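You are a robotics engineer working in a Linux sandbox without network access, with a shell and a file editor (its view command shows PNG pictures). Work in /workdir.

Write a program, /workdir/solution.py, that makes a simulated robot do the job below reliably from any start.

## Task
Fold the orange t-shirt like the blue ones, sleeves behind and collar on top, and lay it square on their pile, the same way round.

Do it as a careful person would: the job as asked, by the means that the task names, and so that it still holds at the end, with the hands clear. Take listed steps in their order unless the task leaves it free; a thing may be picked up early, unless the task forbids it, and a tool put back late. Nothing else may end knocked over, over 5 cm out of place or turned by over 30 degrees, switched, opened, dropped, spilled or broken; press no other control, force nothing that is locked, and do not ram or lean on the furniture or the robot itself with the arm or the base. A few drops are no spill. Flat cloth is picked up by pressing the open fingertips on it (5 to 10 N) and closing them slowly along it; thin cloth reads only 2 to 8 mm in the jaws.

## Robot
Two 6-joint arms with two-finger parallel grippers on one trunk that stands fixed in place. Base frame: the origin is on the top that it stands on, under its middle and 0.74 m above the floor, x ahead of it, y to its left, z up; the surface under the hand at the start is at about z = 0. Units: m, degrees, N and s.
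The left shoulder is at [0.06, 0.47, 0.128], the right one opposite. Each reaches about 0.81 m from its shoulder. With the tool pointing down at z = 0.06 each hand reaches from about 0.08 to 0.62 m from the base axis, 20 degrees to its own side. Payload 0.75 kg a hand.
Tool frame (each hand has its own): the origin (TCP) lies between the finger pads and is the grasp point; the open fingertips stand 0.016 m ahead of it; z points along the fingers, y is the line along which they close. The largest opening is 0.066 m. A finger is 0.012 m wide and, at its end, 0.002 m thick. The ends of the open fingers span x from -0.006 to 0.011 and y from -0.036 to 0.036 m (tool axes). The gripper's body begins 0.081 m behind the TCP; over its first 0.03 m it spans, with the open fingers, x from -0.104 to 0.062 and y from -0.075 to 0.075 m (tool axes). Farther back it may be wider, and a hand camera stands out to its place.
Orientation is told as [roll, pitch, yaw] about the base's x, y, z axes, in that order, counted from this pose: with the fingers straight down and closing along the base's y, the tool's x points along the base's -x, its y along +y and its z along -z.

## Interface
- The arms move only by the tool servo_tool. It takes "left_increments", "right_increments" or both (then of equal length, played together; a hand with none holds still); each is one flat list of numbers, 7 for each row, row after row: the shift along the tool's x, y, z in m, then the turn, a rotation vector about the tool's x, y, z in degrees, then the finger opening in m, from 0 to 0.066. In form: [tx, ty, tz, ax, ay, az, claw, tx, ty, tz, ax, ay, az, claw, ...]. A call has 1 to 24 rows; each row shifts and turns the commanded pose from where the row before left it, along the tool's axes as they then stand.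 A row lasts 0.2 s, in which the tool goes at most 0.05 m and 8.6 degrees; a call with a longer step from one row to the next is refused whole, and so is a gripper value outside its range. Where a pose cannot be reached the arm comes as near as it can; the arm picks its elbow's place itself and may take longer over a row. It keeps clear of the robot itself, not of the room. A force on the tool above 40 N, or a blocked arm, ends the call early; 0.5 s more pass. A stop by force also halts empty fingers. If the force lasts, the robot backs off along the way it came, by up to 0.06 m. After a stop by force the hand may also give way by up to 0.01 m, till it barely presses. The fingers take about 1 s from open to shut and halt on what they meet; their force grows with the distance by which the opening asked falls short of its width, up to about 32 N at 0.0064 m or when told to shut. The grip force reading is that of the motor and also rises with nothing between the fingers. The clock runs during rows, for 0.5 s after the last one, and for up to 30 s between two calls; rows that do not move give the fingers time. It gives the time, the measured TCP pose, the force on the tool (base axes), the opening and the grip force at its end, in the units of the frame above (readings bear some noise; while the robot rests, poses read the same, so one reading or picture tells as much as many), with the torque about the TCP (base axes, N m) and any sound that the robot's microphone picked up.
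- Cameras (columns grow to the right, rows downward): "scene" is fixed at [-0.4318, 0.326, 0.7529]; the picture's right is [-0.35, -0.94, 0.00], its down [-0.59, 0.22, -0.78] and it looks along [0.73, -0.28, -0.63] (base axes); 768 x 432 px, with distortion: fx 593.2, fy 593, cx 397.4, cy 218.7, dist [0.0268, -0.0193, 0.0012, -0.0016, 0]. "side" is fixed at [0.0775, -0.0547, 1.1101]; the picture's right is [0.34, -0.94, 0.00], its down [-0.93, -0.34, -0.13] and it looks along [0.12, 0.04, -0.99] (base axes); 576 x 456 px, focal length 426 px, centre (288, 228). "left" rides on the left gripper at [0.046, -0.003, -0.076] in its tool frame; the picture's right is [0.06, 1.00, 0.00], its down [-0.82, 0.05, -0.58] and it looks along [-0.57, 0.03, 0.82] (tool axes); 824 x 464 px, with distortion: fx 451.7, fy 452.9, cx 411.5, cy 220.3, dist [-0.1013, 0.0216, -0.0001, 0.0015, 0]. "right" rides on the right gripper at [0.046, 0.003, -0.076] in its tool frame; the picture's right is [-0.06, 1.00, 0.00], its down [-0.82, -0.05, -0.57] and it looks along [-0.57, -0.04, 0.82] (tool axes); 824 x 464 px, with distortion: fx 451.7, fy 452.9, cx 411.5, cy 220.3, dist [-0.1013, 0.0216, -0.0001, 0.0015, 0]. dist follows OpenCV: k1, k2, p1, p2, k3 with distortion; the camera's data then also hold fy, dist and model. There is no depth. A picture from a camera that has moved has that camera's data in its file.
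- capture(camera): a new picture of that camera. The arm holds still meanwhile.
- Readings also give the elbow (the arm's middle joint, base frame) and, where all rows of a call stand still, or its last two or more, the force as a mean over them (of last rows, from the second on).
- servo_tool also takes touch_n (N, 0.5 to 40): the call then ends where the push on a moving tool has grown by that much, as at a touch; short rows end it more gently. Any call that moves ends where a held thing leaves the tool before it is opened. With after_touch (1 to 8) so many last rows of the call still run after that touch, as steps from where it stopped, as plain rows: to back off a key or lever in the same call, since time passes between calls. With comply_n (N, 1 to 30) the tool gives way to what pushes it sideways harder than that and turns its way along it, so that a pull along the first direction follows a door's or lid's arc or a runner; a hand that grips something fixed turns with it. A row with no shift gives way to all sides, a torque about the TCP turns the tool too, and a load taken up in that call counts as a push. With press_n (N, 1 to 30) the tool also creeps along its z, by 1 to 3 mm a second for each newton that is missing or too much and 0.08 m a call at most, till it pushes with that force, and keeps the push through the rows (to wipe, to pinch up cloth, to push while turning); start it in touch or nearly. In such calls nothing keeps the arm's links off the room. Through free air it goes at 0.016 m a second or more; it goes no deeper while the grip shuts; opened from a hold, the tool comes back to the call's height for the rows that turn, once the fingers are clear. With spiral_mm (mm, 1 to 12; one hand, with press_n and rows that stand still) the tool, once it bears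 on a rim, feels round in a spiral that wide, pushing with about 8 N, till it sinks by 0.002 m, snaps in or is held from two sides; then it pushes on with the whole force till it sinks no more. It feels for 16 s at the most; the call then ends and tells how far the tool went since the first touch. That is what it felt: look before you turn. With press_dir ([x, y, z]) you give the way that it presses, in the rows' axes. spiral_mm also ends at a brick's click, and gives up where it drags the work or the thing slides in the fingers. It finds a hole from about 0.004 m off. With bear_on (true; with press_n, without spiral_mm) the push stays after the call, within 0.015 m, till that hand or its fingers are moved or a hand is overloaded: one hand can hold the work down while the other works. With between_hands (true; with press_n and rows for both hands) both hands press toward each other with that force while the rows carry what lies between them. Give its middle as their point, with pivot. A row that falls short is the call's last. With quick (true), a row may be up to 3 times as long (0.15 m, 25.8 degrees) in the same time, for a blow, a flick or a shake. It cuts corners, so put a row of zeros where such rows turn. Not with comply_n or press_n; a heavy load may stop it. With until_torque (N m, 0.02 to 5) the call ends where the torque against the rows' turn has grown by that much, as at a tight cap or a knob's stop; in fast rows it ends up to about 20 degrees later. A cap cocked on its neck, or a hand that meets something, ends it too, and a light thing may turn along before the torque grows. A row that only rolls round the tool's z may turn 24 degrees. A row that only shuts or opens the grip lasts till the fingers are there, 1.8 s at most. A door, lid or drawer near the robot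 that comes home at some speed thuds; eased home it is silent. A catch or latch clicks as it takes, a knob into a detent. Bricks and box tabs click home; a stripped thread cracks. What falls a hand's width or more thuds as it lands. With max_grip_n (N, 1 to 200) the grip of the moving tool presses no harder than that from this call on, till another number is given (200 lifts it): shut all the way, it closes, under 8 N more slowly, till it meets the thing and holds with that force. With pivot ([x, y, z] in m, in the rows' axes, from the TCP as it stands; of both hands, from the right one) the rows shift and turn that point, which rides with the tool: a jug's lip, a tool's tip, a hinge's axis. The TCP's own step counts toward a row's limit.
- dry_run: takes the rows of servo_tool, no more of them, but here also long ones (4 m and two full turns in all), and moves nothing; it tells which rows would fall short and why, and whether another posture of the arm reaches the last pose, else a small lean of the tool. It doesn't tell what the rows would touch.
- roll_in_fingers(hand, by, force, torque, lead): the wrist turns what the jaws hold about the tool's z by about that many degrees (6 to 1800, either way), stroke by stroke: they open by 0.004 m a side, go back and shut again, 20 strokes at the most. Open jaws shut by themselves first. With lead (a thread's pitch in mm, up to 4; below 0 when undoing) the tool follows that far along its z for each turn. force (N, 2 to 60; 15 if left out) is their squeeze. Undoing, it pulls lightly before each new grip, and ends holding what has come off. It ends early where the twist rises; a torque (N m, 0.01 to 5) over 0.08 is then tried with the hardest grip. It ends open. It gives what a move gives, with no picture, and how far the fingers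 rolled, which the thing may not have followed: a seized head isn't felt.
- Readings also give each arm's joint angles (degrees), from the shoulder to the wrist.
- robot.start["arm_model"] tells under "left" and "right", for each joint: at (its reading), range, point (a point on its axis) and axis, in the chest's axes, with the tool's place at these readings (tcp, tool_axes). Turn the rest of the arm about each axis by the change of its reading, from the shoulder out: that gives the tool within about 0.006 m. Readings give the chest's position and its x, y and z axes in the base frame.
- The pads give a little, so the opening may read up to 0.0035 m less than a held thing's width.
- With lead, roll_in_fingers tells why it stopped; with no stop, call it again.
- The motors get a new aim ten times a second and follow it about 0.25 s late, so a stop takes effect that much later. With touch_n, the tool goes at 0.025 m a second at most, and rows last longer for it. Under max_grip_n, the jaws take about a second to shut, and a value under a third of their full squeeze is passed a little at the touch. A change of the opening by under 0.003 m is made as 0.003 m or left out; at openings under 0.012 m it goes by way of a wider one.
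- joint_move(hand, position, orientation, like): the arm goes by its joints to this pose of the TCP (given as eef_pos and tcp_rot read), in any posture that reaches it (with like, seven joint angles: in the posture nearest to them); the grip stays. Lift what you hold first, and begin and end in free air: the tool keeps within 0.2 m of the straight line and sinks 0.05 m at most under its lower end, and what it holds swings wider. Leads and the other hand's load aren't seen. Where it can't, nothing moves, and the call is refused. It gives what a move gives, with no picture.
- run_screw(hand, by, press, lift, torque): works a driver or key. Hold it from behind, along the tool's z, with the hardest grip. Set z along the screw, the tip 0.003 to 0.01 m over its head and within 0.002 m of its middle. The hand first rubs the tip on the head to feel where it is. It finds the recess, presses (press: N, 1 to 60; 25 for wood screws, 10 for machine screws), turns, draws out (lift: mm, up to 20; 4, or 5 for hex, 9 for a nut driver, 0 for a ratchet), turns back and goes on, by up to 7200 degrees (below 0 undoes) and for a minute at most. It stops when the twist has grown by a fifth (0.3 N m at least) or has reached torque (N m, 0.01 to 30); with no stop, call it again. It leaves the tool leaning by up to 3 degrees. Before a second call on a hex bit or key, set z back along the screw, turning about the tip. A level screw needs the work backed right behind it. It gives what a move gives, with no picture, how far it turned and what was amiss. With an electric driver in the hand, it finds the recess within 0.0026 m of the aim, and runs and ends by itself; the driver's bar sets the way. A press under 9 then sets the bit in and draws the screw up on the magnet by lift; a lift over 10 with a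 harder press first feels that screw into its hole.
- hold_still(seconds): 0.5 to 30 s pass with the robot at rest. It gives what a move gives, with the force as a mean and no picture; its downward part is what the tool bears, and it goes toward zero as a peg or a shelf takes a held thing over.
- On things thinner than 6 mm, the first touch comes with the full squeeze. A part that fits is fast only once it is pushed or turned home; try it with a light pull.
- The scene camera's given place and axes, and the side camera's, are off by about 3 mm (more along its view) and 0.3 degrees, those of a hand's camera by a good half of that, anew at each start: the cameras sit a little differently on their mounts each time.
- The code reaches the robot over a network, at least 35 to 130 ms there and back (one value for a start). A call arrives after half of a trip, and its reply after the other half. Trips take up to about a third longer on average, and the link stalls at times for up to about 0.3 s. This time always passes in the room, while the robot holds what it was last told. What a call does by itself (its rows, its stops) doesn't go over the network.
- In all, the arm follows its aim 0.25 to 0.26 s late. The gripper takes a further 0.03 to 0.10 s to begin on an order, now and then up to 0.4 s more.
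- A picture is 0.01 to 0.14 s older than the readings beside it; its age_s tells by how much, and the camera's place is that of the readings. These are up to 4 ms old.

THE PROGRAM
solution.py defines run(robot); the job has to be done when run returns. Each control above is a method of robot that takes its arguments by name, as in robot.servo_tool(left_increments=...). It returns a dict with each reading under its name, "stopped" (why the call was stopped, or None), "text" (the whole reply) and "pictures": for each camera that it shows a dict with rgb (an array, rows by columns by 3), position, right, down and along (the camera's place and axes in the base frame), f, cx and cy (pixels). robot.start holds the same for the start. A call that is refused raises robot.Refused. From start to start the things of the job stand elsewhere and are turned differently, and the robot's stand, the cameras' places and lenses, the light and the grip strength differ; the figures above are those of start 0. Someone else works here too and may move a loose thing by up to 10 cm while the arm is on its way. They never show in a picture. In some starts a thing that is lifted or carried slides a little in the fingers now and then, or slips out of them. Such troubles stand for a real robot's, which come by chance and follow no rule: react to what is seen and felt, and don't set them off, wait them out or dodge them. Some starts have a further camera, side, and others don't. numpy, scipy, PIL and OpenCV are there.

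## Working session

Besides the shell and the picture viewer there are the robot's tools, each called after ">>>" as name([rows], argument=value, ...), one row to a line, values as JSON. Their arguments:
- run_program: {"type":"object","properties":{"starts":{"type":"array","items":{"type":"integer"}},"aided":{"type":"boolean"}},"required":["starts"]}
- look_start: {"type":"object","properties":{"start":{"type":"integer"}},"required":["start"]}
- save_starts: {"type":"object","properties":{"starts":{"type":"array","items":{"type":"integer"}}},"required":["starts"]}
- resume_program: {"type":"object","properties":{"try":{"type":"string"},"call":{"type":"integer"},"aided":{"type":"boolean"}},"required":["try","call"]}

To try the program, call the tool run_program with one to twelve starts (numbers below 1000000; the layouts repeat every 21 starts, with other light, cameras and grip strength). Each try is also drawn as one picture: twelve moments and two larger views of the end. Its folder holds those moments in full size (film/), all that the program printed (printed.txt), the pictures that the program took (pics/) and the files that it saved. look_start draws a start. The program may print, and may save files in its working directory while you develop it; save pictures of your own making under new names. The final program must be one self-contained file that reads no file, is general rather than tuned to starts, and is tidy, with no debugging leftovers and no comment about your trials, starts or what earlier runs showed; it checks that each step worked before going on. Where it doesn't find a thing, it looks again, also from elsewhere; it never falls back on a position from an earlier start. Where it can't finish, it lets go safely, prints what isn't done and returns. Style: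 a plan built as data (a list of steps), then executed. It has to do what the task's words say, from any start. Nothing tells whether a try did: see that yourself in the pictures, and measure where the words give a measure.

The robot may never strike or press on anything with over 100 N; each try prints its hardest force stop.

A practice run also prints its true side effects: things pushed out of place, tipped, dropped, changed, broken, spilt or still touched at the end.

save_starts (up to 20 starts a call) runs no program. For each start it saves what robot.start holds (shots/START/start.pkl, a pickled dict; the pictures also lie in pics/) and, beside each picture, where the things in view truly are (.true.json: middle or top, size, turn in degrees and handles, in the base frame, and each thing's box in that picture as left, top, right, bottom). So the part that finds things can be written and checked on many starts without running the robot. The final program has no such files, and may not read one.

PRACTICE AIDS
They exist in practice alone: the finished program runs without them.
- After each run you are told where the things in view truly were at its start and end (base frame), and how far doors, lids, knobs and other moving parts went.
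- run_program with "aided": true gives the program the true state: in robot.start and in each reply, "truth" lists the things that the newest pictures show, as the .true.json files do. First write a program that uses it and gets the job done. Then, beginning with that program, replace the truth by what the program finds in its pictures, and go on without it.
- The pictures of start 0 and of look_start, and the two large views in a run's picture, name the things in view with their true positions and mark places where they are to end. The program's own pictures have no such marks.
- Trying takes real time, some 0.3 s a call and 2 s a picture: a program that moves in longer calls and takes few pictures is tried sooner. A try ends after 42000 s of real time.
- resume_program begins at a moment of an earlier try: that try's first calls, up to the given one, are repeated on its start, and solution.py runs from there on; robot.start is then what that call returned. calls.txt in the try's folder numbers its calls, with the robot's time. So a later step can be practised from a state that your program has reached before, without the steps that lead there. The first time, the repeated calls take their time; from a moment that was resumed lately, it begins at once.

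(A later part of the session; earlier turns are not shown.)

```bash
cd /workdir; cat src/a_head.py src/b_see.py
```

```text
"""Fold the orange t-shirt and lay it on the pile of blue ones.

The heap is drawn out long and opened by its ends until the neck shows.  The
shirt is then spread face up by its shoulders, hung over its middle line and laid
down with the hem behind, and at last laid on the pile in a sideways zigzag that
turns both sleeves under.  A look from above comes before every step, and the
step is chosen by what it shows.

Units are metres and degrees; places on the table are complex numbers x + iy.
"""
from collections import namedtuple

import cv2
import numpy as np
from scipy import ndimage
from scipy.optimize import minimize
from scipy.spatial.distance import cdist
from scipy.spatial.transform import Rotation

HANDS = ("left", "right")
TRUNK = 0j
SHOULDER = {"left": 0.06 + 0.47j, "right": 0.06 - 0.47j}
SHOULDER_Z, UPPER_ARM, FOREARM, WRIST_TO_TIP = 0.128, 0.306, 0.3, 0.216
TCP_TO_TIP = np.array([0.0025, 0.0, 0.016])
CAMERA_TO_TIP = np.array([-0.0435, 0.0, 0.092])
CAMERA_DOWN = np.array([36, -11, 160])    # the tilt, lean and spin at which a hand's camera looks down
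TOOL_DOWN = Rotation.from_euler("y", 180, degrees=True)
WIDE_OPEN, FOUR_LAYERS, EMPTY = 0.066, 0.0037, 0.0009    # finger openings
SAG = 0.02          # how far a hand sinks for each metre that it reaches out
SPIN_LIMIT = 160
FAR_LIMIT = 0.57    # the hands' bodies stay short of this x
CLEAR_OF_TRUNK = 0.21    # the x at which both hands pass the trunk
WORK_MIDDLE = 0.31 + 0.15j

# The shirt, as lengths towards the collar + i * lengths to the left of the neck's middle.
HALF_WIDTH = 0.147
PRINT = -0.145 + 0.005j
NECK = np.array([-0.032 - 0.098j, -0.052j, -0.010 - 0.028j, -0.013, -0.010 + 0.028j,
                 0.052j, -0.032 + 0.098j])
SLEEVE = np.array([-0.010 + 0.028j, 0.052j, -0.05 + 0.135j, -0.125 + 0.228j, -0.2 + 0.165j])
HEM = np.array([0.1 + 0.149j, 0.149j, -0.149j, 0.1 - 0.149j])    # from the hem's middle
SHOULDER_PINCH = -0.068 + 0.128j

# A folded shirt, from its middle.
PILE_LENGTH, PILE_WIDTH, PILE_TOP = 0.229, 0.189, 0.042
PILE_SIDE = np.array([0.102, 0.105 + 0.028j, 0.1145 + 0.052j, 0.092 + 0.0945j,
                      -0.108 + 0.0945j, -0.1145 + 0.088j])
PILE_OUTLINE = np.r_[PILE_SIDE, PILE_SIDE[::-1].conj(), PILE_SIDE[0]]
PACKAGE_TOP = PILE_TOP + 0.012    # where the outline of the orange shirt lies when it is on the pile
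PRINT_AREA = 0.0041


class Trouble(Exception):
    """A step did not go as it should."""


class OutOfReach(Trouble):
    """A step cannot be begun as the shirt lies; nothing has moved."""


# ---------------------------------------------------------------- plane geometry

def heading(degrees):
    return np.exp(1j * np.radians(degrees))


def angle(direction):
    return np.angle(direction, deg=True)


def unit(direction):
    return direction / (abs(direction) + 1e-12)


def wrap(degrees):
    return (degrees + 180) % 360 - 180


def raised(places, z):
    """Places on the table as points at the height z."""
    places = np.asarray(places)
    return np.stack([places.real, places.imag, np.broadcast_to(z, places.shape)], -1)


def below(points):
    points = np.asarray(points)
    return points[..., 0] + 1j * points[..., 1]


def spaced(line, step):
    """Points at even steps along a polyline."""
    run = np.r_[0, np.cumsum(abs(np.diff(line)))]
    return np.interp(np.arange(0, run[-1], step), run, line)


class Frame(namedtuple("Frame", "origin axis")):
    """A shirt's own coordinates: towards the collar + i * to the left."""

    def __call__(self, own):
        return self.origin + self.axis * own

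    def own(self, places):
        return (places - self.origin) / self.axis


def span(own, along=None, across=None):
    """Least and greatest coordinate of the points on a line across or along the shirt."""
    if across is None:
        line = own.imag[abs(own.real - along) < 0.003]
    else:
        line = own.real[abs(own.imag - across) < 0.003]
    return np.array([line.min(), line.max()]) if len(line) else np.zeros(2)


# ---------------------------------------------------------------- places and ways of the fold

HANG_PLACE = {"left": 0.16 + 0.31j, "right": 0.2 + 0.14j}
TRAIL_END = 0.5 - 0.06j
PILE_SEARCH = (0.2 - 0.2j, 0.35 - 0.3j, 0.35 - 0.05j)
SURVEY_HEIGHTS = (0.46, 0.27)
FOLD_PLACE = Frame(0.228 + 0.088j, heading(45))    # the crease of the halved shirt
HALF_LINE = 0.072    # from the print's middle down to the crease
FOLD_LINE = 0.105    # from the shirt's middle line out to where it is hung for the side folds

# The hands' way over the pile: towards the collar, the left and the right hand to the left of the
# pile's middle, height over the pile, the left and the right hand's roll, and the right hand's rise.
SHORT_DRAG = np.array([[0.015, 0.095, 0.09, 0.315, 0, 0, 0],
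                       [0.008, 0.035, 0.035, 0.277, 0, 0, 0],
                       [0, -0.03, -0.03, 0.256, 0, 0, 0],
                       [-0.005, -0.03, -0.085, 0.212, 0, 0, 0],
                       [-0.005, -0.03, -0.108, 0.138, 0, 0, 0.013],
                       [-0.005, -0.03, -0.083, 0.113, 0, 0, 0.017],
                       [-0.003, 0, -0.02, 0.09, -15, 0, 0.017],
                       [0, 0.045, 0.042, 0.05, -35, -5, 0.008],
                       [0.005, 0.075, 0.083, 0.022, -45, -10, 0]])
LONG_DRAG = np.array([[0.015, 0.1, 0.085, 0.315, 0, 0, 0],
                      [0.01, 0.04, 0.04, 0.277, 0, 0, 0],
                      [0.005, -0.035, -0.035, 0.255, 0, 0, 0],
                      [0.005, -0.097, -0.11, 0.2, 0, 0, 0],
                      [0.005, -0.1, -0.145, 0.15, 0, 0, 0],
                      [0.005, -0.082, -0.105, 0.15, 0, 0, 0],
                      [0.005, -0.026, -0.035, 0.13, 0, 0, 0],
                      [0.006, 0.045, 0.047, 0.07, -35, -5, 0],
                      [0.007, 0.073, 0.082, 0.022, -45, -10, 0]])


# ---------------------------------------------------------------- pictures

CELL, CORNER, CELLS = 0.002, -0.11 - 0.5j, (345, 560)
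GRID = CORNER + CELL * (np.arange(CELLS[0])[:, None] + 1j * np.arange(CELLS[1]))
OUTLINE_STEP = 0.004


def on_grid(layer, places):
    """A layer of the table's grid, read at any places."""
    cell = (np.asarray(places) - CORNER) / CELL
    return ndimage.map_coordinates(layer, [cell.real, cell.imag], order=1, output=float)


def grown(mask, distance):
    if not mask.any():
        return mask
    return ndimage.distance_transform_edt(~mask) <= distance / CELL


def largest(mask):
    labels, count = ndimage.label(mask)
    return labels == 1 + np.argmax(np.bincount(labels.ravel())[1:]) if count else mask


def unseen(layer):
    """The hidden parts of a layer; shadows along an edge are too thin to count."""
    return grown(~grown(abs(layer) > 0.5, 0.01), 0.016)


def filled(layer, other):
    """A layer with its unseen parts taken from another."""
    return np.where(unseen(layer) & (abs(other) > abs(layer)), other, layer)


class Picture:
    """A picture in which orange and blue are 1, other things -1, and the dark robot 0."""

    def __init__(self, data):
        self.data = data
        self.position = np.array(data["position"], float)
        self.axes = np.array([data["right"], data["down"], data["along"]], float)
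        rgb = cv2.GaussianBlur(data["rgb"].astype(np.float32), (0, 0), 0.6)
        light = rgb.sum(-1)
        warmth = (1.5 * rgb[..., 0] - 0.5 * light) / (light + 30)
        grey, coloured = abs(warmth) < 0.06, (warmth > 0.2) | (warmth < -0.12)
        table = max(np.percentile(light[grey], 85) if grey.any() else 0,
                    1.7 * np.median(light[coloured]) if coloured.any() else 0)
        bright = light > 0.52 * table
        if (grey & bright).any():
            warmth -= np.median(warmth[grey & bright])
        orange = (warmth > 0.15) & (light > 0.15 * table)
        blue = (warmth < -0.095) & (light > 0.1 * table)
        self.orange = np.where(orange, 1, -1.0 * (bright | blue)).astype(np.float32)
        self.blue = np.where(blue, 1, -1.0 * bright).astype(np.float32) * ~orange
        self.shade = np.log(data["rgb"][..., 0] + 5.0)

    def read(self, layer, places, z):
        """What a layer shows at places at the height z; 0 outside the picture."""
        x, y, depth = np.moveaxis((raised(places, z) - self.position) @ self.axes.T, -1, 0)
        x, y = x / np.maximum(depth, 1e-3), y / np.maximum(depth, 1e-3)
        r = x * x + y * y
        k1, k2, p1, p2, k3 = self.data.get("dist", (0,) * 5)
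        gain = 1 + k1 * r + k2 * r ** 2 + k3 * r ** 3
        column = (x * gain + 2 * p1 * x * y + p2 * (r + 2 * x * x)) * self.data["f"]
        row = (y * gain + p1 * (r + 2 * y * y) + 2 * p2 * x * y) * self.data.get("fy", self.data["f"])
        pixel = [row + self.data["cy"], column + self.data["cx"]]
        return ndimage.map_coordinates(layer, pixel, order=1) * (r < 2)

    def align(self, reference, z):
        """Turn a hand's camera, whose aim reads some degrees off, to agree with a map of the shirt."""
        seen = self.read(self.orange, GRID, z)
        shirt = largest(seen > 0.5)
        rim = grown(shirt, 0.012) & grown(seen < -0.5, 0.012) & (abs(seen) > 0.5)
        if rim.sum() < 300:
            return
        rays, sign = raised(GRID[rim][::4], z) - self.position, np.sign(seen[rim][::4])

        def misfit(turn, layer):
            turned = Rotation.from_rotvec(turn, degrees=True).apply(rays)
            hits = below(self.position + turned * (z - self.position[2]) / turned[:, 2:])
            return 0.0005 * np.dot(turn, turn) - np.mean(sign * on_grid(layer, hits))

        coarse, fine = (ndimage.gaussian_filter(reference, blur) for blur in (3, 1.2))
        turns = np.mgrid[-6:7, -6:7, -4:5:4].reshape(3, -1).T
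        turn = min(turns, key=lambda turn: misfit(turn, coarse))
        turn = minimize(misfit, turn, (fine,), "Nelder-Mead",
                        options={"initial_simplex": turn + np.eye(4, 3), "xatol": 0.05}).x
        self.axes = Rotation.from_rotvec(turn, degrees=True).apply(self.axes)

    def shift_of(self, reference, place, z):
        """How far the shirt lies from its map around a place, and how well the two then agree."""
        reach, play = 35, 15

        def patch(size):
            steps = CELL * np.arange(-size, size + 1)
            return place + steps[:, None] + 1j * steps

        seen = self.read(self.orange, patch(reach), z) * np.exp(-abs(patch(reach) - place) ** 2 / 0.05 ** 2)
        known = on_grid(reference, patch(reach + play))
        score = cv2.matchTemplate(known.astype(np.float32), seen.astype(np.float32), cv2.TM_CCORR)
        shifts = place - patch(play)
        best = np.argmax(score - 1.2e5 * abs(shifts) ** 2)
        return shifts.flat[best], score.flat[best] / (abs(seen).sum() + 1)


def area(cells):
    return np.count_nonzero(cells) * CELL ** 2


def cloth_and_print(seen):
    """The cells of a map that belong to the orange shirt, and those of its white print."""
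    orange = largest(ndimage.binary_closing(seen > 0))
    cloth = ndimage.binary_fill_holes(orange)
    return cloth, ndimage.binary_opening(cloth & ~orange & (seen < -0.5), iterations=2)


class Shirt:
    """The orange shirt as seen from above."""

    def __init__(self, seen):
        self.seen = seen
        self.mask, white = cloth_and_print(seen)
        if area(self.mask) < 0.008:
            raise Trouble("the orange shirt is not in sight")
        self.places, self.white = GRID[self.mask], GRID[white]
        self.print = self.white.mean() if 0.6 < area(white) / PRINT_AREA < 1.45 else None
        smooth = ndimage.gaussian_filter(self.mask.astype(float), 1) > 0.5
        contours = cv2.findContours(smooth.astype(np.uint8), cv2.RETR_EXTERNAL, cv2.CHAIN_APPROX_NONE)[0]
        columns, rows = max(contours, key=len)[:, 0].T
        line = ndimage.gaussian_filter1d(GRID[rows, columns], 1.5, mode="wrap")
        if (line.conj() * np.roll(line, -1)).imag.sum() < 0:
            line = line[::-1]
        self.outline = line = spaced(np.r_[line, line[0]], OUTLINE_STEP)
        before, after = np.roll(line, 6), np.roll(line, -6)
        self.sharpness = ((before - line) / unit(after - before)).imag

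    def inside(self, place, depth=0.02):
        """The place that far in from a point of the outline."""
        near = self.places[abs(self.places - place) < 0.04]
        return place + depth * unit(near.mean() - place)

    def match(self, shape):
        """For each point of the outline, how far the stretch from there on is from a shape, and its frame."""
        shape = spaced(shape, OUTLINE_STEP)
        count, middle = len(self.outline), shape.mean()
        stretch = self.outline[(np.arange(count)[:, None] + np.arange(len(shape))) % count]
        turn = unit(stretch @ (shape - middle).conj())
        origin = stretch.mean(1) - turn * middle
        misfit = np.sqrt(np.mean(abs(stretch - origin[:, None] - turn[:, None] * shape) ** 2, 1))
        return misfit, list(map(Frame, origin, turn))

    def best_match(self, shape):
        misfit, frames = self.match(shape)
        return misfit.min(), frames[misfit.argmin()]

    def corner(self, score):
        """The point of the outline with the best score, sharp corners preferred."""
        return self.outline[np.argmax(score + 2.5 * self.sharpness)]

    def extreme(self, frame, direction):
        """The corner that lies farthest in a direction of a frame."""
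        return self.corner((frame.own(self.outline) / heading(direction)).real)

    def neck(self, expected):
        """The outline, begun at the neck's middle, or None where no neck shows in it near a place."""
        half = round(abs(np.diff(NECK)).sum() / 2 / OUTLINE_STEP)
        misfit = np.roll(self.match(NECK)[0], half) + (abs(self.outline - expected) > 0.08)
        return np.roll(self.outline, -np.argmin(misfit)) if misfit.min() < 0.0055 else None


def fit_pile(picture, guess, reach, turn):
    """The pile's frame near a guess, and the share of its outline that the picture confirms."""
    own = spaced(PILE_OUTLINE, 0.008)
    outward = -1j * unit(np.roll(own, -1) - np.roll(own, 1))

    def edges(pose, blur):
        frame = Frame(pose[0] + 1j * pose[1], heading(300 * pose[2]))
        places, normals = frame(own), frame.axis * outward
        facing = ((below(picture.position) - places) / normals).real > 0
        depths = blur * np.array([[-1.5], [-0.9], [-0.3], [0.3], [0.9], [1.5]])
        blue = picture.read(picture.blue, places + depths * normals, np.where(facing, 0.006, PILE_TOP - 0.004))
        return frame, (blue[:3].mean(0) - blue[3:].mean(0)) / 2

    def misfit(pose, blur):
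        return -edges(pose, blur)[1].mean()

    steps, turns = np.arange(-reach, reach + 1e-6, 0.015), np.arange(-turn, turn + 1, 10)
    poses = [(guess.origin.real + x, guess.origin.imag + y, (angle(guess.axis) + t) / 300)
             for x in steps for y in steps for t in turns]
    pose = np.array(min(poses, key=lambda pose: misfit(pose, 0.015)))
    for blur in (0.012, 0.005):
        pose = minimize(misfit, pose, (blur,), "Nelder-Mead",
                        options={"initial_simplex": pose + blur * np.eye(4, 3), "xatol": 3e-4}).x
    frame, found = edges(pose, 0.008)
    return frame, np.mean(found > 0.4)


def find_pile(picture):
    """The frame of the blue pile in a picture, or None."""
    blue = largest(picture.read(picture.blue, GRID, PILE_TOP) > 0.5)
    if area(blue) < 0.01:
        return None
    frame, confirmed = fit_pile(picture, Frame(GRID[blue].mean(), 1), 0.06, 50)
    return frame if confirmed > 0.33 else None


class Package:
    """The shirt on the pile: how far off it lies, and its faults, each as a share of what is allowed."""

    def __init__(self, picture, pile):
        steps = np.arange(-0.2, 0.2, CELL)
        own = steps[:, None] + 1j * steps
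        orange, blue, shade = (picture.read(layer, pile(own), PACKAGE_TOP)
                               for layer in (picture.orange, picture.blue, picture.shade))
        cloth, white = cloth_and_print(orange)
        self.offset, self.faults = None, {"does not lie face up on the pile": np.inf}
        if area(white) < PRINT_AREA / 2:
            return
        places, middle = own[cloth], own[white].mean() - 1j * PRINT.imag
        size = np.array([PILE_LENGTH, PILE_WIDTH])
        ends = np.median([span(places, across=across) for across in (-0.06, -0.045, 0.045, 0.06)], 0)
        sides = np.median([span(places, along=along) for along in (-0.08, -0.04, 0, 0.04)], 0)
        edges = np.array([ends, sides]) - size[:, None] * [-0.5, 0.5]
        beyond = np.maximum(abs(own.real) - size[0] / 2, abs(own.imag) - size[1] / 2)
        collar = (own.real > 0.035) & (abs((own - middle).imag) < 0.06)
        plain = ndimage.binary_erosion(orange > 0.9, iterations=4) & cloth & ~collar
        self.offset = edges[0].mean() + 1j * edges[1, 1]
        self.faults = {
            "has an edge off the pile's": abs(edges).max() / 0.022,
            "differs from the pile in size": abs([np.ptp(places.real), np.ptp(places.imag)] - size).max() / 0.024,
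            "sticks out": beyond[cloth].max() / 0.017,
            "is not square": abs(PILE_OUTLINE[:, None] - places).min(1).max() / 0.036,
            "has its collar off the middle": abs(middle.imag - sides.mean()) / 0.02,
            "has a fold across its print": (1 - area(white) / PRINT_AREA) / 0.11,
            "is not smooth": np.percentile(ndimage.gaussian_gradient_magnitude(shade, 1.2)[plain], 95) / 0.068,
            "lies beside the pile": area((blue > 0.5) & (beyond > 0.025)) / 0.002}
```

```bash
cd /workdir; cat src/c_arms.py
```

```text
# ---------------------------------------------------------------- arm geometry
# A pose is the fingertips' x, y and z; the hand's outward tilt, lean and spin, counted
# from straight down in the plane of its arm; and the opening.

def pose_at(place, z, tilt=0, spin=0, opening=0):
    return np.array([place.real, place.imag, z, tilt, 0, spin, opening], float)


def shifted(pose, by):
    return pose + np.r_[by, 0, 0, 0, 0]


def opened(pose, opening):
    return np.r_[pose[:6], opening]


def turning(axis, degrees):
    return Rotation.from_rotvec(np.asarray(degrees)[..., None] * axis, degrees=True)


def upright(yaw, pitch=0):
    """Tool axes with level fingertips, pitched so that the fingers point towards the yaw."""
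    return turning([0, 0, 1], yaw) * turning([0, -1, 0], pitch) * TOOL_DOWN


def bearing(hand, points):
    return angle(below(points) - SHOULDER[hand])


def tool_axes(hand, poses):
    own = Rotation.from_euler("YXZ", poses[..., 3:6] * [-1, 1, 1], degrees=True)
    return turning([0, 0, 1], bearing(hand, poses)) * own * TOOL_DOWN


def posed(hand, tips, axes, opening=0):
    own = turning([0, 0, 1], -bearing(hand, tips)) * axes * TOOL_DOWN
    angles = own.as_euler("YXZ", degrees=True) * [-1, 1, 1]
    return np.concatenate([tips, angles, np.full_like(tips[..., :1], opening)], -1)


def sag(hand, points):
    return SAG * abs(below(points) - SHOULDER[hand])[..., None] * [0, 0, 1]


def motor_aim(hand, poses):
    """The TCP's place and axes that bring the fingertips to these poses."""
    axes = tool_axes(hand, poses)
    return poses[..., :3] - axes.apply(TCP_TO_TIP) + sag(hand, poses), axes


def strain(hand, poses):
    """How far the wrist is from the shoulder, and how far it is bent."""
    tilt, lean = np.radians(poses[..., 3]), np.radians(poses[..., 4])
    out = abs(below(poses) - SHOULDER[hand]) - WRIST_TO_TIP * np.sin(tilt) * np.cos(lean)
    out = np.hypot(out, WRIST_TO_TIP * np.sin(lean))
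    up = (poses[..., :3] + sag(hand, poses))[..., 2] - SHOULDER_Z + WRIST_TO_TIP * np.cos(tilt) * np.cos(lean)
    distance = np.hypot(out, up)
    cosine = (FOREARM ** 2 + distance ** 2 - UPPER_ARM ** 2) / (2 * FOREARM * distance)
    return distance, 90 + np.degrees(np.arctan2(up, out) - np.arccos(cosine.clip(-1, 1)) - tilt)


def in_reach(hand, poses):
    """The poses, tilted outward as far as the arm needs and drawn in where it is too short."""
    more = np.arange(0, 125, 0.5)
    options = poses[:, None] + more[:, None] * [0, 0, 0, 1, 0, 0, 0]
    distance, bend = strain(hand, options)
    excess = np.maximum(500 * (distance - 0.59), bend - 120).clip(0)
    best = np.arange(len(poses)), np.argmin(excess + 1e-5 * more, 1)
    poses = options[best]
    poses[:, :3] -= raised(heading(bearing(hand, poses)) * (distance[best] - 0.598).clip(0), 0)
    return poses


def hull(hand, pose, fingers=True):
    """Points on the outside of a gripper."""
    slices = [(-0.097, -0.106, 0.06, 0.06), (-0.13, -0.106, 0.07, 0.06), (-0.21, -0.045, 0.045, 0.045)]
    if fingers:
        half = pose[6] / 2 + 0.004
        slices += [(0, -0.009, 0.009, half), (-0.025, -0.01, 0.01, half + 0.008), (-0.05, -0.015, 0.015, half + 0.018)]
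    points = [(x, y, z) for z, back, front, side in slices
              for x in np.linspace(back, front, 5) for y in (-side, 0, side)]
    return pose[:3] + tool_axes(hand, pose).apply(points)


# A pinch: the ridge is the way that the pinched fold runs; with a pitch, the fingers lean towards it.
# The fold should be `thickness` thick, and the hand must be able to spin on by `spin` afterwards.
Grip = namedtuple("Grip", "place ridge opening pitch thickness spin z", defaults=(0.036, None, EMPTY, 0, 0))


def grip_poses(hand, grip, pile):
    """The poses in which a hand can make a pinch, best first."""
    turn, pitch = (a.ravel() for a in np.meshgrid(np.arange(-180, 180, 15), np.arange(-30, 51, 6)))
    if grip.pitch is None:
        cost = (wrap(2 * turn) / 60) ** 2 + (pitch / 20) ** 2
    else:
        cost = (turn / 10) ** 2 + (pitch / 10) ** 2
        pitch = pitch + grip.pitch
    tips = np.tile(raised(grip.place, grip.z), (len(turn), 1))
    poses = posed(hand, tips, upright(angle(grip.ridge) + turn, pitch), grip.opening)
    distance, bend = strain(hand, poses + [0, 0, 0.025, 0, 0, 0, 0])
    cost += (np.maximum(abs(poses[:, 5]), abs(poses[:, 5] + grip.spin)) / 135) ** 6 + (poses[:, 5] / 200) ** 2
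    fit = (distance < 0.589) & (bend < 118) & (abs(poses[:, 5]) < SPIN_LIMIT) & (pitch > -36) & (pitch < 52)
    for pose in poses[fit][np.argsort(cost[fit])]:
        points = hull(hand, pose)
        own = pile.own(below(points[points[:, 2] < PILE_TOP + 0.005]))
        on_pile = (abs(own.real) < PILE_LENGTH / 2 + 0.004) & (abs(own.imag) < PILE_WIDTH / 2 + 0.004)
        if points[:, 0].max() < FAR_LIMIT and not on_pile.any():
            yield pose


PARK = {"left": pose_at(0.253 + 0.623j, 0.285, 20, 0, WIDE_OPEN),
        "right": pose_at(0.273 - 0.552j, 0.285, 20, 0, WIDE_OPEN)}


# ---------------------------------------------------------------- moving

class Arms:
    """The two arms: where they were sent, and what they last reported."""

    def __init__(self, robot):
        self.robot, self.reading = robot, robot.start
        self.sent, self.astray = {}, set()
        self.take_stock(HANDS)

    def measured(self, hand):
        axes = Rotation.from_euler("xyz", self.reading[f"{hand}_tcp_rot"], degrees=True) * TOOL_DOWN
        tip = self.reading[f"{hand}_eef_pos"] + axes.apply(TCP_TO_TIP)
        return posed(hand, tip, axes, min(self.reading[f"{hand}_opening"], WIDE_OPEN))

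    def take_stock(self, hands):
        """After a stop the arms go on from where they are."""
        for hand in hands:
            pose = self.measured(hand)
            self.sent[hand] = opened(shifted(pose, -sag(hand, pose)), self.sent.get(hand, pose)[6])
            self.astray.add(hand)

    def holds(self, hand):
        return self.sent[hand][6] == 0 and self.reading[f"{hand}_opening"] > EMPTY

    def is_parked(self, hand):
        return np.allclose(self.sent[hand], PARK[hand], atol=1e-3)

    def picture(self, camera):
        return Picture(self.robot.capture(camera=camera)["pictures"][camera])

    def track(self, ways, step, turn):
        """Poses for the hands together through their waypoints, at most a step and a turn apart."""
        count = max(len(way) for way in ways.values())
        at = np.linspace(0, count, max(120, 12 * count) + 1)
        dense, effort = {}, np.full(len(at) - 1, 1e-6)
        for hand, way in ways.items():
            corners = np.array([self.sent[hand], *way])
            poses = np.stack([np.interp(at, range(len(corners)), part) for part in corners.T], 1)
            poses[1:] = in_reach(hand, poses[1:])
            axes = tool_axes(hand, poses)
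            effort = np.max([effort, np.linalg.norm(np.diff(poses[:, :3], axis=0), axis=1) / step,
                             np.degrees((axes[:-1].inv() * axes[1:]).magnitude()) / turn], 0)
            dense[hand] = poses
        effort = np.r_[0, np.cumsum(effort)]
        shares = np.ones(int(np.ceil(effort[-1])))
        if len(shares) > 2:
            shares = np.r_[0.5, shares[1:], 0.5]
        at = effort[-1] * np.cumsum(shares) / shares.sum()
        return {hand: np.stack([np.interp(at, effort, part) for part in poses.T], 1)
                for hand, poses in dense.items()}

    def rows(self, tracks, longest):
        """The tracks as servo rows, split where a row would be too long."""
        steps = {}
        for hand, poses in tracks.items():
            places, axes = motor_aim(hand, np.array([self.sent[hand], *poses]))
            back = axes[:-1].inv()
            steps[hand] = np.c_[back.apply(np.diff(places, axis=0)), (back * axes[1:]).as_rotvec(degrees=True),
                                np.array(poses)[:, 6].clip(0, WIDE_OPEN)]
        sizes = [np.linalg.norm(step[:, i:i + 3], axis=1) / limit
                 for step in steps.values() for i, limit in ((0, 0.0499), (3, 8.59))]
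        parts = np.ceil(np.max(sizes, 0) / longest).clip(1).astype(int)
        return {f"{hand}_increments": np.array([
            np.r_[turning(row[3:6], -k / n).apply(row[:3] / n), row[3:6] / n, row[6]]
            for row, n in zip(step, parts) for k in range(n)]) for hand, step in steps.items()}

    def play(self, tracks, quick=False):
        rows = self.rows(tracks, 3 if quick else 1)
        self.sent.update({hand: poses[-1] for hand, poses in tracks.items()})
        fell_short = False
        for first in range(0, len(next(iter(rows.values()))), 24):
            call = {name: part[first:first + 24].ravel().tolist() for name, part in rows.items()}
            self.reading = self.robot.servo_tool(**call, quick=quick)
            if self.reading["stopped"]:
                self.take_stock(tracks)
                raise Trouble(self.reading["stopped"])
            fell_short |= "out of reach" in self.reading["text"]
        if fell_short:
            self.astray.update(tracks)
            if any(np.linalg.norm((self.measured(hand) - self.sent[hand])[:3]) > 0.03 for hand in tracks):
                self.take_stock(tracks)
                raise Trouble("a place was out of reach")

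    def move(self, ways, step=0.046, rest=0, quick=False):
        tracks = self.track(ways, 0.09, 18) if quick else self.track(ways, step, 8.2)
        self.play({hand: [*poses] + [poses[-1]] * rest for hand, poses in tracks.items()}, quick)

    def nudge(self, shifts):
        self.play({hand: [shifted(self.sent[hand], by)] for hand, by in shifts.items()})

    def set_fingers(self, hands, opening):
        self.play({hand: [opened(self.sent[hand], opening)] for hand in hands})

    def can_move(self, ways):
        rows = self.rows(self.track(ways, 0.08, 20), 10)
        call = {name: part[:24].ravel().tolist() for name, part in rows.items()}
        return "every row is in reach" in self.robot.dry_run(**call)["text"]

    def park(self, hands=HANDS):
        """Take empty hands out of the way and out of the cameras' view."""
        ways = {}
        for hand in hands:
            if not self.is_parked(hand):
                ways[hand] = [shifted((self.sent[hand] + PARK[hand]) / 2, [0.02, 0, 0.03]), PARK[hand]]
        if ways:
            self.move(ways, quick=True)
        for hand in sorted(self.astray & set(hands)):
            place, axes = motor_aim(hand, PARK[hand])
            self.reading = self.robot.joint_move(
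                hand=hand, position=place.tolist(), like=[0, 0, 0, 90, 0, 90, 0],
                orientation=(axes * TOOL_DOWN).as_euler("xyz", degrees=True).tolist())
            if self.reading["stopped"]:
                self.take_stock([hand])
                raise Trouble(self.reading["stopped"])
            self.astray.remove(hand)

    def view(self, place, height=0.52):
        """A picture from above a place, by the camera of the nearer hand."""
        hand, other = sorted(HANDS, key=lambda hand: abs(place - SHOULDER[hand]))
        out = place - SHOULDER[hand]
        reach = np.clip(abs(out), 0.3, 0.45)
        tilt = np.degrees(np.arctan2(abs(out) - reach, height))
        pose = np.r_[raised(SHOULDER[hand] + reach * unit(out), height), CAMERA_DOWN + [tilt, 0, 0], WIDE_OPEN]
        self.park([other])
        self.move({hand: [shifted(pose, tool_axes(hand, pose).apply(CAMERA_TO_TIP))]}, rest=2, quick=True)
        return self.picture(hand)

    def approach(self, grips, pile):
        """Ways to just above the pinches that keep clear of the robot and of each other, or None."""
        ways, taken = {}, np.array([[9.0, 9, 9]])
        for hand, grip in grips.items():
            refused = []
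            for pose in grip_poses(hand, grip, pile):
                points = hull(hand, pose)
                crowded = grip.pitch is None and cdist(points, taken).min() < 0.03
                if crowded or any(abs(pose - other).max() < 20 for other in refused):
                    continue
                ways[hand] = [shifted(pose, [0, 0, z]) for z in (0.13, 0.03, 0)]
                if self.can_move(ways):
                    taken = points
                    break
                refused.append(ways.pop(hand)[-1])
                if len(refused) > 7:
                    break
            if hand not in ways:
                return None
        return ways

    def pinch(self, shirt, choices, pile):
        """Pinch the cloth in the first of the chosen ways that the arms can take, and lift it a little."""
        for grips in choices:
            ways = self.approach(grips, pile)
            if ways:
                break
        else:
            raise OutOfReach("the place to pinch is out of reach")
        self.move({hand: way[:1] for hand, way in ways.items()}, quick=True)
        self.move({hand: way[1:2] for hand, way in ways.items()}, step=0.04, rest=1)
        self.aim(shirt, grips)
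        self.gather(grips)
        self.check_hold(grips)
        return grips

    def gather(self, grips):
        """Close the fingers along the cloth and lift it; where too little comes up, once more and wider."""
        for wider in (0, 0.008):
            self.press(grips)
            if wider:
                self.play({hand: [opened(self.sent[hand], grip.opening + wider)] for hand, grip in grips.items()})
            self.set_fingers(grips, 0)
            self.nudge({hand: [0, 0, self.measured(hand)[2] + 0.015 - self.sent[hand][2]] for hand in grips})
            grips = {hand: grip for hand, grip in grips.items() if self.reading[f"{hand}_opening"] < grip.thickness}
            if not grips:
                return

    def aim(self, shirt, grips):
        """Bring the fingertips over their places on the cloth, as the hands' own cameras see it."""
        aims = {}
        for hand, grip in grips.items():
            shift, agreement = self.picture(hand).shift_of(shirt.seen, grip.place, grip.z + 0.005)
            if agreement < 0.55:
                raise Trouble("the shirt no longer lies as it was seen")
            aims[hand] = grip.place + shift
        for _ in range(3):
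            errors = {hand: aim - below(self.measured(hand)) for hand, aim in aims.items()}
            if max(map(abs, errors.values())) < 0.003:
                break
            self.nudge({hand: raised(error, -0.004) for hand, error in errors.items()})

    def press(self, grips, force=10):
        """Lower the open fingertips until they press on the cloth."""
        self.move({hand: [shifted(self.sent[hand], [0, 0, grip.z - 0.002 - self.measured(hand)[2]])]
                   for hand, grip in grips.items()}, step=0.015)
        for _ in range(6):
            shifts = {}
            for hand in grips:
                missing = force - self.reading[f"{hand}_wrist_force"][2]
                give = abs(below(self.sent[hand]) - SHOULDER[hand]) ** 2 / 280
                if missing > 2.5:
                    shifts[hand] = [0, 0, -np.clip(missing * give + 0.001, 0.003, 0.012)]
            if not shifts:
                break
            self.nudge(shifts)

    def check_hold(self, hands):
        for hand in hands:
            if not self.holds(hand):
                raise Trouble(f"the {hand} hand holds no cloth")

    def release(self, hands, opening=0.025):
        """Open the fingers a little and draw them out of the cloth."""
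        self.set_fingers(hands, opening)
        ways = {}
        for hand in hands:
            back = tool_axes(hand, self.sent[hand]).apply([0, 0, -0.04])
            ways[hand] = [shifted(self.sent[hand], back + [0, 0, 0.06])]
        self.move(ways, step=0.035)


def line_direction(line):
    """The direction of a line from the right hand to the left one; 90 when they are side by side."""
    return wrap(angle(line) - 90) + 90


class Hold:
    """Both hands on one line of the cloth, which runs from the right hand to the left one.

    A waypoint is the line's middle, its direction and its height, and may end with how far
    the left and the right hand roll about the line and how much higher the right hand is.
    A new length is reached at the next waypoint.  The hands' bodies stay above the floor.
    """

    def __init__(self, arms, grips, floor=0.015):
        self.arms, self.floor = arms, floor
        left, right = (arms.measured(hand) for hand in HANDS)
        self.middle, self.height, line = below(left + right) / 2, (left[2] + right[2]) / 2, below(left - right)
        self.direction, self.length = line_direction(line), abs(line)
        self.state = np.array([self.length, self.middle, self.direction, self.height, 0, 0, 0])
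        self.axes, self.trims = {}, {hand: np.zeros(3) for hand in HANDS}
        for hand, grip in grips.items():
            closing = below(tool_axes(hand, arms.sent[hand]).apply([0, 1, 0]))
            self.axes[hand] = upright(angle(closing) - 90 - self.direction, grip.pitch or 0)

    def go(self, *waypoints, step=0.046, rest=0):
        corners = np.array([self.state] + [(self.length, *waypoint, 0, 0, 0)[:7] for waypoint in waypoints])
        at = np.arange(1, 4 * len(waypoints) + 1) / 4
        parts = np.array([np.interp(at, range(len(corners)), part) for part in corners.T])
        middle, (length, _, direction, z, *rolls, rise) = parts[1], parts.real
        ways = {}
        for hand, side, roll in zip(HANDS, (0.5, -0.5), rolls):
            tips = raised(middle + side * length * heading(direction), z + (0.5 - side) * rise) + self.trims[hand]
            axes = turning([0, 0, 1], direction) * turning([1, 0, 0], roll) * self.axes[hand]
            poses = in_reach(hand, posed(hand, tips, axes))
            wanted, tilted = (below(tool.inv().apply(raised(heading(direction), 0)))
                              for tool in (axes, tool_axes(hand, poses)))
            spins = np.r_[self.arms.sent[hand][5], poses[:, 5] + angle(wanted / tilted)]
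            poses[:, 5] = np.unwrap(spins, period=360)[1:].clip(-SPIN_LIMIT, SPIN_LIMIT)
            poses[:, 2] += [max(0, self.floor - hull(hand, pose, fingers=False)[:, 2].min()) for pose in poses]
            ways[hand] = poses
        self.state = corners[-1]
        self.middle, self.direction, self.height = waypoints[-1][:3]
        self.arms.move(ways, step, rest)
        self.arms.check_hold(HANDS)

    def trim(self):
        """From here on, make up for how far the hands have come to rest off their places."""
        self.trims = {hand: (self.arms.sent[hand] - self.arms.measured(hand))[:3] for hand in HANDS}
```

```bash
cd /workdir; cat src/d_job.py
```

```text
# ---------------------------------------------------------------- looking

class Job:
    """What is known of the shirt and the pile, and what has been done so far."""

    def __init__(self, robot):
        self.arms = Arms(robot)
        self.cameras = [name for name in ("side", "scene") if name in robot.start["pictures"]]
        self.shirt = self.pile = self.package = None
        self.pile_in_view = None    # the pile in a hand's picture, where the side camera doesn't show it
        self.pile_from_above = False
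        self.taken = []      # the steps begun since the last fresh beginning
        self.left_at = {}    # where the last finished step left what it "held", the "neck", "crease" or "package"
        self.draws = 0       # times drawn out in a row
        self.missed = []     # places where a pinch caught nothing
        self.layings = 0     # times laid on the pile
        self.aim_off = 0     # how far off the aim on the pile has turned out to be

    def look(self):
        self.package = None
        self.arms.park()
        fixed = {name: self.arms.picture(name) for name in self.cameras}
        if "package" in self.left_at:
            self.look_at_shirt(fixed, PACKAGE_TOP)
            self.look_at_package(fixed)
        else:
            self.look_at_shirt(fixed, 0.005)
            self.look_at_pile(fixed)
        self.arms.park()

    def look_at_shirt(self, fixed, z):
        """Map the shirt from above; the hands' cameras fill in what the fixed one can't see."""
        maps = {name: picture.read(picture.orange, GRID, z) for name, picture in fixed.items()}
        seen, viewed = maps.get("side", np.zeros(CELLS)), np.zeros(CELLS, bool)
        for _ in range(5):
            known = filled(seen, maps["scene"])
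            shirt = largest(known > 0.5)
            if area(shirt) < 0.008:
                shirt = abs(GRID - WORK_MIDDLE) < 0.3
            blind = GRID[largest(grown(shirt, 0.012) & unseen(seen) & ~viewed)]
            if len(blind) < 100:
                break
            place = blind[np.argmin(abs(blind - blind.mean()))]
            picture = self.arms.view(place)
            picture.align(known, z)
            seen = filled(seen, picture.read(picture.orange, GRID, z))
            viewed |= abs(GRID - place) < 0.06
        self.shirt = Shirt(filled(seen, maps["scene"]))

    def look_at_pile(self, fixed):
        self.pile_from_above = False
        for name, picture in fixed.items():
            pile = find_pile(picture)
            if pile:
                self.pile, self.pile_from_above = pile, name == "side"
                return
        for place in PILE_SEARCH:
            self.pile = self.pile or find_pile(self.arms.view(place))
        if not self.pile:
            raise Trouble("the blue pile is not in sight")

    def look_at_package(self, fixed):
        """Compare the shirt with the pile from where the pile was measured."""
        if self.pile_from_above:
            self.package = Package(fixed["side"], self.pile)
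        else:
            self.package = Package(self.arms.view(self.pile.origin, SURVEY_HEIGHTS[0]), self.pile_in_view)

    def survey_pile(self):
        """Measure the pile from two heights, which shows how far the hand's camera aims off."""
        pictures = [self.arms.view(self.pile.origin, height) for height in SURVEY_HEIGHTS]
        self.arms.park()
        high, low = (find_pile(picture) for picture in pictures)
        if not (high and low):
            raise Trouble("the blue pile is not in sight")
        share = (SURVEY_HEIGHTS[1] - PILE_TOP) / (SURVEY_HEIGHTS[0] - SURVEY_HEIGHTS[1])
        self.pile = Frame(low.origin + share * (low.origin - high.origin), unit(low.axis + high.axis))
        self.pile_in_view = high

    def pinch(self, choices):
        return self.arms.pinch(self.shirt, choices, self.pile)


# ---------------------------------------------------------------- how the shirt lies
# Each of these gives what its step needs to know, or None where the shirt doesn't lie that way.

def uncrossed(left, right):
    return abs(line_direction(left - right) - 90) < 118


def tips(job):
    """Points of the outline, those farthest from where the shirt was last held first."""
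    shirt = job.shirt
    score = abs(shirt.outline - job.left_at.get("held", shirt.places.mean()))
    for place in job.missed:
        score[abs(shirt.outline - place) < 0.04] -= 0.1
    found = []
    for _ in range(8):
        found.append(shirt.corner(score))
        score[abs(shirt.outline - found[-1]) < 0.04] = -1
    return found


def long_ends(job):
    """The two ends of a shirt that was drawn out long enough for them to be corners."""
    low = tips(job)[0]
    held = job.shirt.corner(abs(job.shirt.outline - low))
    return [(low, held)] if job.draws and abs(held - low) > 0.45 - 0.03 * job.draws else None


def diagonals(job):
    """Each corner of an open hem with the sleeve across from it; first the pair that ends face up."""
    shirt = job.shirt
    misfit, frame = shirt.best_match(HEM)
    found = [(shirt.extreme(frame, left), shirt.extreme(frame, right)) for left, right in ((50, -135), (135, -50))]
    found = [ends for ends in found if abs(ends[0] - ends[1]) > 0.36 and uncrossed(*ends)]
    if area(shirt.white) > PRINT_AREA / 7:
        found.reverse()
    return found if found and misfit < 0.012 and not job.draws else None


def open_sides(job):
    """Shoulders whose sleeve lies open, each with the hem's corner below it."""
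    shirt, found = job.shirt, []
    hem_misfit, hem = shirt.best_match(HEM)
    for mirror, order in ((np.asarray, 1), (np.conj, -1)):
        misfit, frame = shirt.best_match(mirror(SLEEVE)[::order])
        corner, shoulder = shirt.extreme(frame, angle(mirror(heading(150)))), frame(mirror(SHOULDER_PINCH))
        is_hem = hem_misfit < 0.01 and abs(hem(HEM[1:3]) - frame(mirror(SLEEVE[3]))).min() < 0.07
        if misfit < 0.0046 and not is_hem and 0.24 < abs(corner - shoulder) < 0.42 and uncrossed(corner, shoulder):
            found.append((misfit, shirt.inside(corner), shoulder))
    return [side[1:] for side in sorted(found)] if found and "held" in job.left_at and not job.draws else None


def chest(job):
    """The frame at the neck of a shirt that was laid flat, its two shoulders, and whether it is face up."""
    outline = job.shirt.neck(job.left_at.get("neck", np.inf))
    if outline is None:
        return None, None, None
    steps = round(0.15 / OUTLINE_STEP)
    left, right = (job.shirt.inside(outline[i], 0.021) for i in (steps, -steps))
    frame = Frame(outline[0], -1j * unit(left - right))
    return frame, (left, right), area(abs(job.shirt.white - frame(PRINT)) < 0.08) > PRINT_AREA / 7


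def side_to_turn(job):
    """The side by which a shirt that lies face down turns over when it is laid across."""
    frame, both, face_up = chest(job)
    if frame is None or face_up:
        return None
    side = job.shirt.inside(job.shirt.extreme(frame, -150)), both[1]
    return [side] if 0.24 < abs(side[0] - side[1]) < 0.42 and uncrossed(*side) else None


def shoulders(job):
    """The left and right shoulder of a shirt that was laid flat, face up."""
    _, both, face_up = chest(job)
    return both if face_up and abs(both[0] - both[1]) > 0.19 and uncrossed(*both) else None


def spread_frame(job):
    """The frame, at the print, of a shirt spread face up with its collar far; and its half width."""
    shirt = job.shirt
    if shirt.print is None:
        return None
    frame, stations = Frame(shirt.print, 1), np.arange(-0.22, -0.095, 0.01)
    for _ in range(3):
        own = frame.own(shirt.places)
        sides = np.array([span(own, along=along) for along in stations])
        slope, offset = np.polyfit(stations, sides.mean(1), 1)
        frame = Frame(frame(1j * offset), frame.axis * unit(1 + 1j * slope))
    own, half_widths = frame.own(shirt.places), np.diff(sides)[:, 0] / 2
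    ends = np.array([span(own, across=across) for across in (-0.06, 0.06)])
    hem = np.array([span(own, across=across)[0] for across in (-FOLD_LINE, FOLD_LINE)])
    checks = [abs(angle(frame.axis)) < 30,
              abs(half_widths - HALF_WIDTH).max() < 0.022,
              abs(frame.own(shirt.print).imag - PRINT.imag) < 0.025,
              abs(ends - [-0.26, 0.15]).max() < 0.032,
              hem.max() < -0.245]
    return (frame, np.median(half_widths)) if all(checks) else None


def halved_frame(job):
    """The frame, at the crease, of a shirt with its hem folded behind; and its length."""
    shirt = job.shirt
    if shirt.print is None or "crease" not in job.left_at:
        return None
    frame, stations = Frame(shirt.print, FOLD_PLACE.axis), np.arange(-0.09, 0.091, 0.01)
    for _ in range(3):
        own = frame.own(shirt.places)
        slope, offset = np.polyfit(stations, [span(own, across=across)[0] for across in stations], 1)
        frame = Frame(frame(offset), frame.axis * unit(1 - 1j * slope))
    own = frame.own(shirt.places)
    sides = np.median([span(own, along=along) for along in (0.02, 0.025, 0.03)], 0)
    middle = (sides.mean() - PRINT.imag) / 2
    length = np.mean([span(own, across=middle + across)[1] for across in (-0.055, 0.055)])
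    checks = [abs(angle(frame.axis / FOLD_PLACE.axis)) < 25,
              abs(sides - middle - [-HALF_WIDTH, HALF_WIDTH]).max() < 0.04,
              abs(frame.own(shirt.print).real - HALF_LINE) < 0.03,
              -0.015 < length - PILE_LENGTH < 0.024]
    return (Frame(frame(1j * middle), frame.axis), length) if all(checks) else None


def package_shoulders(job):
    """The left and right shoulder of a shirt that lies face up on the pile."""
    if not job.package or job.package.offset is None:
        return None
    own = job.pile.own(job.shirt.places)
    right, left = span(own, along=0.06) + [0.026, -0.026]
    both = [job.pile(span(own, across=across)[1] - 0.026 + 1j * across) for across in (left, right)]
    return both if 0.1 < left - right < 0.2 else None


# ---------------------------------------------------------------- the steps
# Each is given what the look found, and returns where it has left which part of the shirt.

def pair(left, right, middle, direction, opening=0.036):
    """Pinches for both hands on a line that will be carried to a middle and a direction."""
    grips = {}
    for hand, place, side in zip(HANDS, (left, right), (0.14, -0.14)):
        swing = angle((middle + side * heading(direction) - SHOULDER[hand]) / (place - SHOULDER[hand]))
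        grips[hand] = Grip(place, left - right, opening, spin=direction - line_direction(left - right) - swing)
    return grips


def trail(arms, hand):
    """Hang the shirt from one hand and lay it out long."""
    over = HANG_PLACE[hand]
    arms.move({hand: [shifted(arms.sent[hand], [0, 0, 0.16]), pose_at((over + WORK_MIDDLE) / 2, 0.36, 20),
                      pose_at(over, 0.54, 40)]}, rest=1)
    arms.check_hold([hand])
    arms.move({hand: [pose_at(over + share * (TRAIL_END - over), z, 38)
                      for share, z in ((0.03, 0.48), (0.55, 0.27), (1, 0.03))]})
    arms.release([hand], 0.035)
    return {"held": TRAIL_END}


def lay_flat(job, hold, start, end, drop, direction=90):
    """Hang the shirt, which reaches `drop` below the hands, and lay it down from start to end."""
    way = unit(end - start)
    hold.go((hold.middle, hold.direction, max(hold.height, 0.14)), (start + 0.09 * way, direction, drop + 0.05), rest=1)
    hold.go((start, direction, drop + 0.01), (end - 0.08 * way, direction, 0.085), (end, direction, 0.02))
    job.arms.release(HANDS, 0.03)
    return {"held": end}


def draw_out(job, tips):
    own = job.pile.own(job.shirt.places)
    on_pile = job.shirt.places[(abs(own.real) < 0.07) & (abs(own.imag) < 0.05)]
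    if area(on_pile) > 0.004:
        place = on_pile[np.argmin(abs(on_pile - job.pile(0.05 + 0.04j)))]
        choices = [{hand: Grip(place, job.pile.axis, 0.04, z=PILE_TOP + 0.025)} for hand in reversed(HANDS)]
    else:
        choices = [{hand: Grip(job.shirt.inside(tip), job.shirt.inside(tip) - tip, 0.04)}
                   for hand in HANDS for tip in tips]
    job.taken.clear()
    job.missed.append(tips[0])
    hand, = job.pinch(choices)
    job.missed.clear()
    return trail(job.arms, hand)


def open_by_ends(job, choices):
    start, end = 0.14 + 0.12j, 0.465 + 0.195j
    hold = Hold(job.arms, job.pinch(pair(*map(job.shirt.inside, ends), start, 105) for ends in choices))
    hold.length = 0.32
    return lay_flat(job, hold, start, end, 0.34, 105)


def lay_across(job, sides):
    """Lay the shirt with its collar to the right, where either hand reaches either shoulder."""
    start, end = 0.14 + 0.19j, 0.48 + 0.2j
    hold = Hold(job.arms, job.pinch(pair(*side, start, 90) for side in sides))
    hold.length = max(hold.length, 0.345)
    return {**lay_flat(job, hold, start, end, 0.35), "neck": end - 0.12 - 0.225j}


def lay_lengthwise(job, hold):
    start, end = 0.115 + 0.18j, 0.485 + 0.18j
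    return {**lay_flat(job, hold, start, end, 0.38), "neck": end + 0.05}


def spread(job, shoulders):
    hold = Hold(job.arms, job.pinch([pair(*shoulders, WORK_MIDDLE, 90)]))
    hold.length = max(hold.length, 0.24) + 0.02
    return lay_lengthwise(job, hold)


def take_back(job, shoulders):
    """Lift a poorly laid shirt off the pile, so that it falls open, and learn from how far off it lay."""
    grips = {hand: Grip(place, (shoulders[0] - shoulders[1]) * side, 0.032, 30, z=PILE_TOP + 0.015)
             for hand, place, side in zip(HANDS, shoulders, (-1, 1))}
    hold = Hold(job.arms, job.pinch([grips]))
    job.taken.clear()
    job.left_at = {}
    off = job.aim_off + 0.6 * job.package.offset
    job.aim_off = unit(off) * min(abs(off), 0.012)
    hold.length += 0.02
    hold.go((hold.middle, hold.direction, 0.14), (WORK_MIDDLE - 0.15j, 90, 0.36))
    return lay_lengthwise(job, hold)


def fold_hem_behind(job, found):
    """Hang the shirt over its middle line and lay it down with the hem half underneath."""
    frame, half_width = found
    pile = FOLD_PLACE.own(job.pile(PILE_OUTLINE))
    place = Frame(FOLD_PLACE(np.clip(pile.real.max() + 0.04, 0, 0.04)), FOLD_PLACE.axis)
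    direction = angle(place.axis) + 90
    sides = frame(-HALF_LINE + (half_width - 0.018) * np.array([1j, -1j]))
    hold = Hold(job.arms, job.pinch([pair(*sides, place.origin, direction, 0.034)]))
    hold.length += 0.02
    hold.go((hold.middle, hold.direction, 0.12), (place(0.255), direction, 0.25), rest=1)
    hold.go((place(0.25), direction, 0.208), (place(0.06), direction, 0.058, -15, -20),
            (place(0.005), direction, 0.017, -25, -40), step=0.035)
    job.arms.release(HANDS, 0.02)
    return {"crease": place.origin}


def lay_on_pile(job, found):
    """Hang the shirt from its left fold line and lay it on the pile so that both sides turn under."""
    frame, length = found
    if not job.pile_from_above:
        job.survey_pile()
    crease_end, collar_end = 0.02, 0.155
    hold = Hold(job.arms, job.pinch([{
        "left": Grip(frame(collar_end + 1j * FOLD_LINE), frame.axis, 0.05, -19, FOUR_LAYERS),
        "right": Grip(frame(crease_end + 1j * FOLD_LINE), frame.axis, 0.052, 27, FOUR_LAYERS)}]),
        floor=PILE_TOP + 0.02)
    hold.length += 0.018
    way = zigzag(Frame(job.pile((crease_end + collar_end - length) / 2 - job.aim_off), job.pile.axis), hold.length)
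    over, direction, z = way[0][:3]
    hold.go((hold.middle - 0.06j * frame.axis, hold.direction, 0.2),
            (max(over.real, CLEAR_OF_TRUNK) + 1j * over.imag, direction, z), rest=1)
    hold.trim()
    job.left_at, job.layings = {"package": job.pile.origin}, job.layings + 1
    hold.go(*way, step=0.025)
    job.arms.release(HANDS)
    return job.left_at


def zigzag(target, length):
    """Waypoints over the pile, with as long a drag as the left arm's reach allows."""
    def furthest(along):
        across = np.arange(-0.2, 0.1, 0.002)
        return across[np.argmax(abs(target(along + length / 2 + 1j * across) - SHOULDER["left"]) < 0.8)]

    share = np.interp(furthest(0), [LONG_DRAG[:, 1].min(), SHORT_DRAG[:, 1].min()], [1, 0])
    way = []
    for along, left, right, z, left_roll, right_roll, rise in SHORT_DRAG + share * (LONG_DRAG - SHORT_DRAG):
        left = max(left, furthest(along))
        tip = target(along + length / 2 + 1j * left)
        direction = angle(target.axis) + np.degrees(np.arcsin(min((left - right) / length, 0.55)))
        half = length / 2 * heading(direction)
        left_roll *= np.clip((0.74 - abs(tip - SHOULDER["left"])) / 0.14, 0, 1)
        right_roll += 25 * np.clip((0.145 - abs(tip - 2 * half - TRUNK)) / 0.03, 0, 1)
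        way.append((tip - half, direction, PILE_TOP + z, left_roll, right_roll, rise))
    return way


# ---------------------------------------------------------------- the plan

# After each look the last step is taken whose `find` gives something and that has tries left.
Step = namedtuple("Step", "name find act tries")
PLAN = [
    Step("draw the shirt out", tips, draw_out, 1),
    Step("open it by its ends", long_ends, open_by_ends, 2),
    Step("open it by hem and sleeve", diagonals, open_by_ends, 2),
    Step("lay it across by a shoulder", open_sides, lay_across, 2),
    Step("turn it over", side_to_turn, lay_across, 2),
    Step("spread it face up", shoulders, spread, 3),
    Step("fold the hem behind", spread_frame, fold_hem_behind, 3),
    Step("lay it on the pile with the sleeves behind", halved_frame, lay_on_pile, 3),
    Step("take it back off the pile", package_shoulders, take_back, 2),
]
MOST_STEPS, STEPS_TO_REDO = 40, 6


def take_next_step(job):
    for step in reversed(PLAN):
        found = step.find(job) if job.taken.count(step) < step.tries else None
        if found is None:
            continue
        print(step.name)
        job.taken.append(step)
        try:
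            job.left_at = step.act(job, found)
        except OutOfReach as trouble:
            print(f"  {trouble}")
            continue
        job.draws = job.draws + 1 if step is PLAN[0] else 0
        return


def put_down(job):
    """Lay the shirt out long with a hand that still holds it up."""
    arms = job.arms
    carrier = [hand for hand in HANDS if arms.holds(hand) and arms.sent[hand][2] > 0.06][:1]
    others = [hand for hand in HANDS if hand not in carrier and not arms.is_parked(hand)]
    if others:
        arms.release(others, 0.035)
        arms.park(others)
    if carrier:
        job.left_at = {}
        job.left_at, job.draws = trail(arms, *carrier), 1


def let_go(job):
    """Put down whatever the hands still hold, and take them clear, one by one if need be."""
    arms = job.arms
    for move in [lambda: put_down(job)] + [lambda hand=hand: arms.park([hand]) for hand in 2 * HANDS]:
        try:
            move()
        except (Trouble, arms.robot.Refused) as trouble:
            print(f"  while letting go: {trouble}")


def is_to_stay(job, steps_left):
    """Whether the shirt on the pile is neat, or so nearly that one more laying is unlikely to better it."""
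    worst = max(job.package.faults.values())
    return worst <= 1 + 0.05 * (job.layings - 1) or steps_left < STEPS_TO_REDO


def faults(job):
    shares = job.package.faults if job.package else {"is not folded and on the pile": np.inf}
    return ", ".join(fault for fault, share in shares.items() if share > 1)


def run(robot):
    job = Job(robot)
    for steps_left in range(MOST_STEPS, -1, -1):
        try:
            job.look()
            if not steps_left or job.package and is_to_stay(job, steps_left):
                break
            if job.package:
                print(f"  the shirt {faults(job)}")
            take_next_step(job)
        except (Trouble, robot.Refused) as trouble:
            print(f"  {trouble}")
            let_go(job)
    print(f"Not done: the shirt {faults(job)}." if faults(job) else "The shirt lies folded on the pile.")
```

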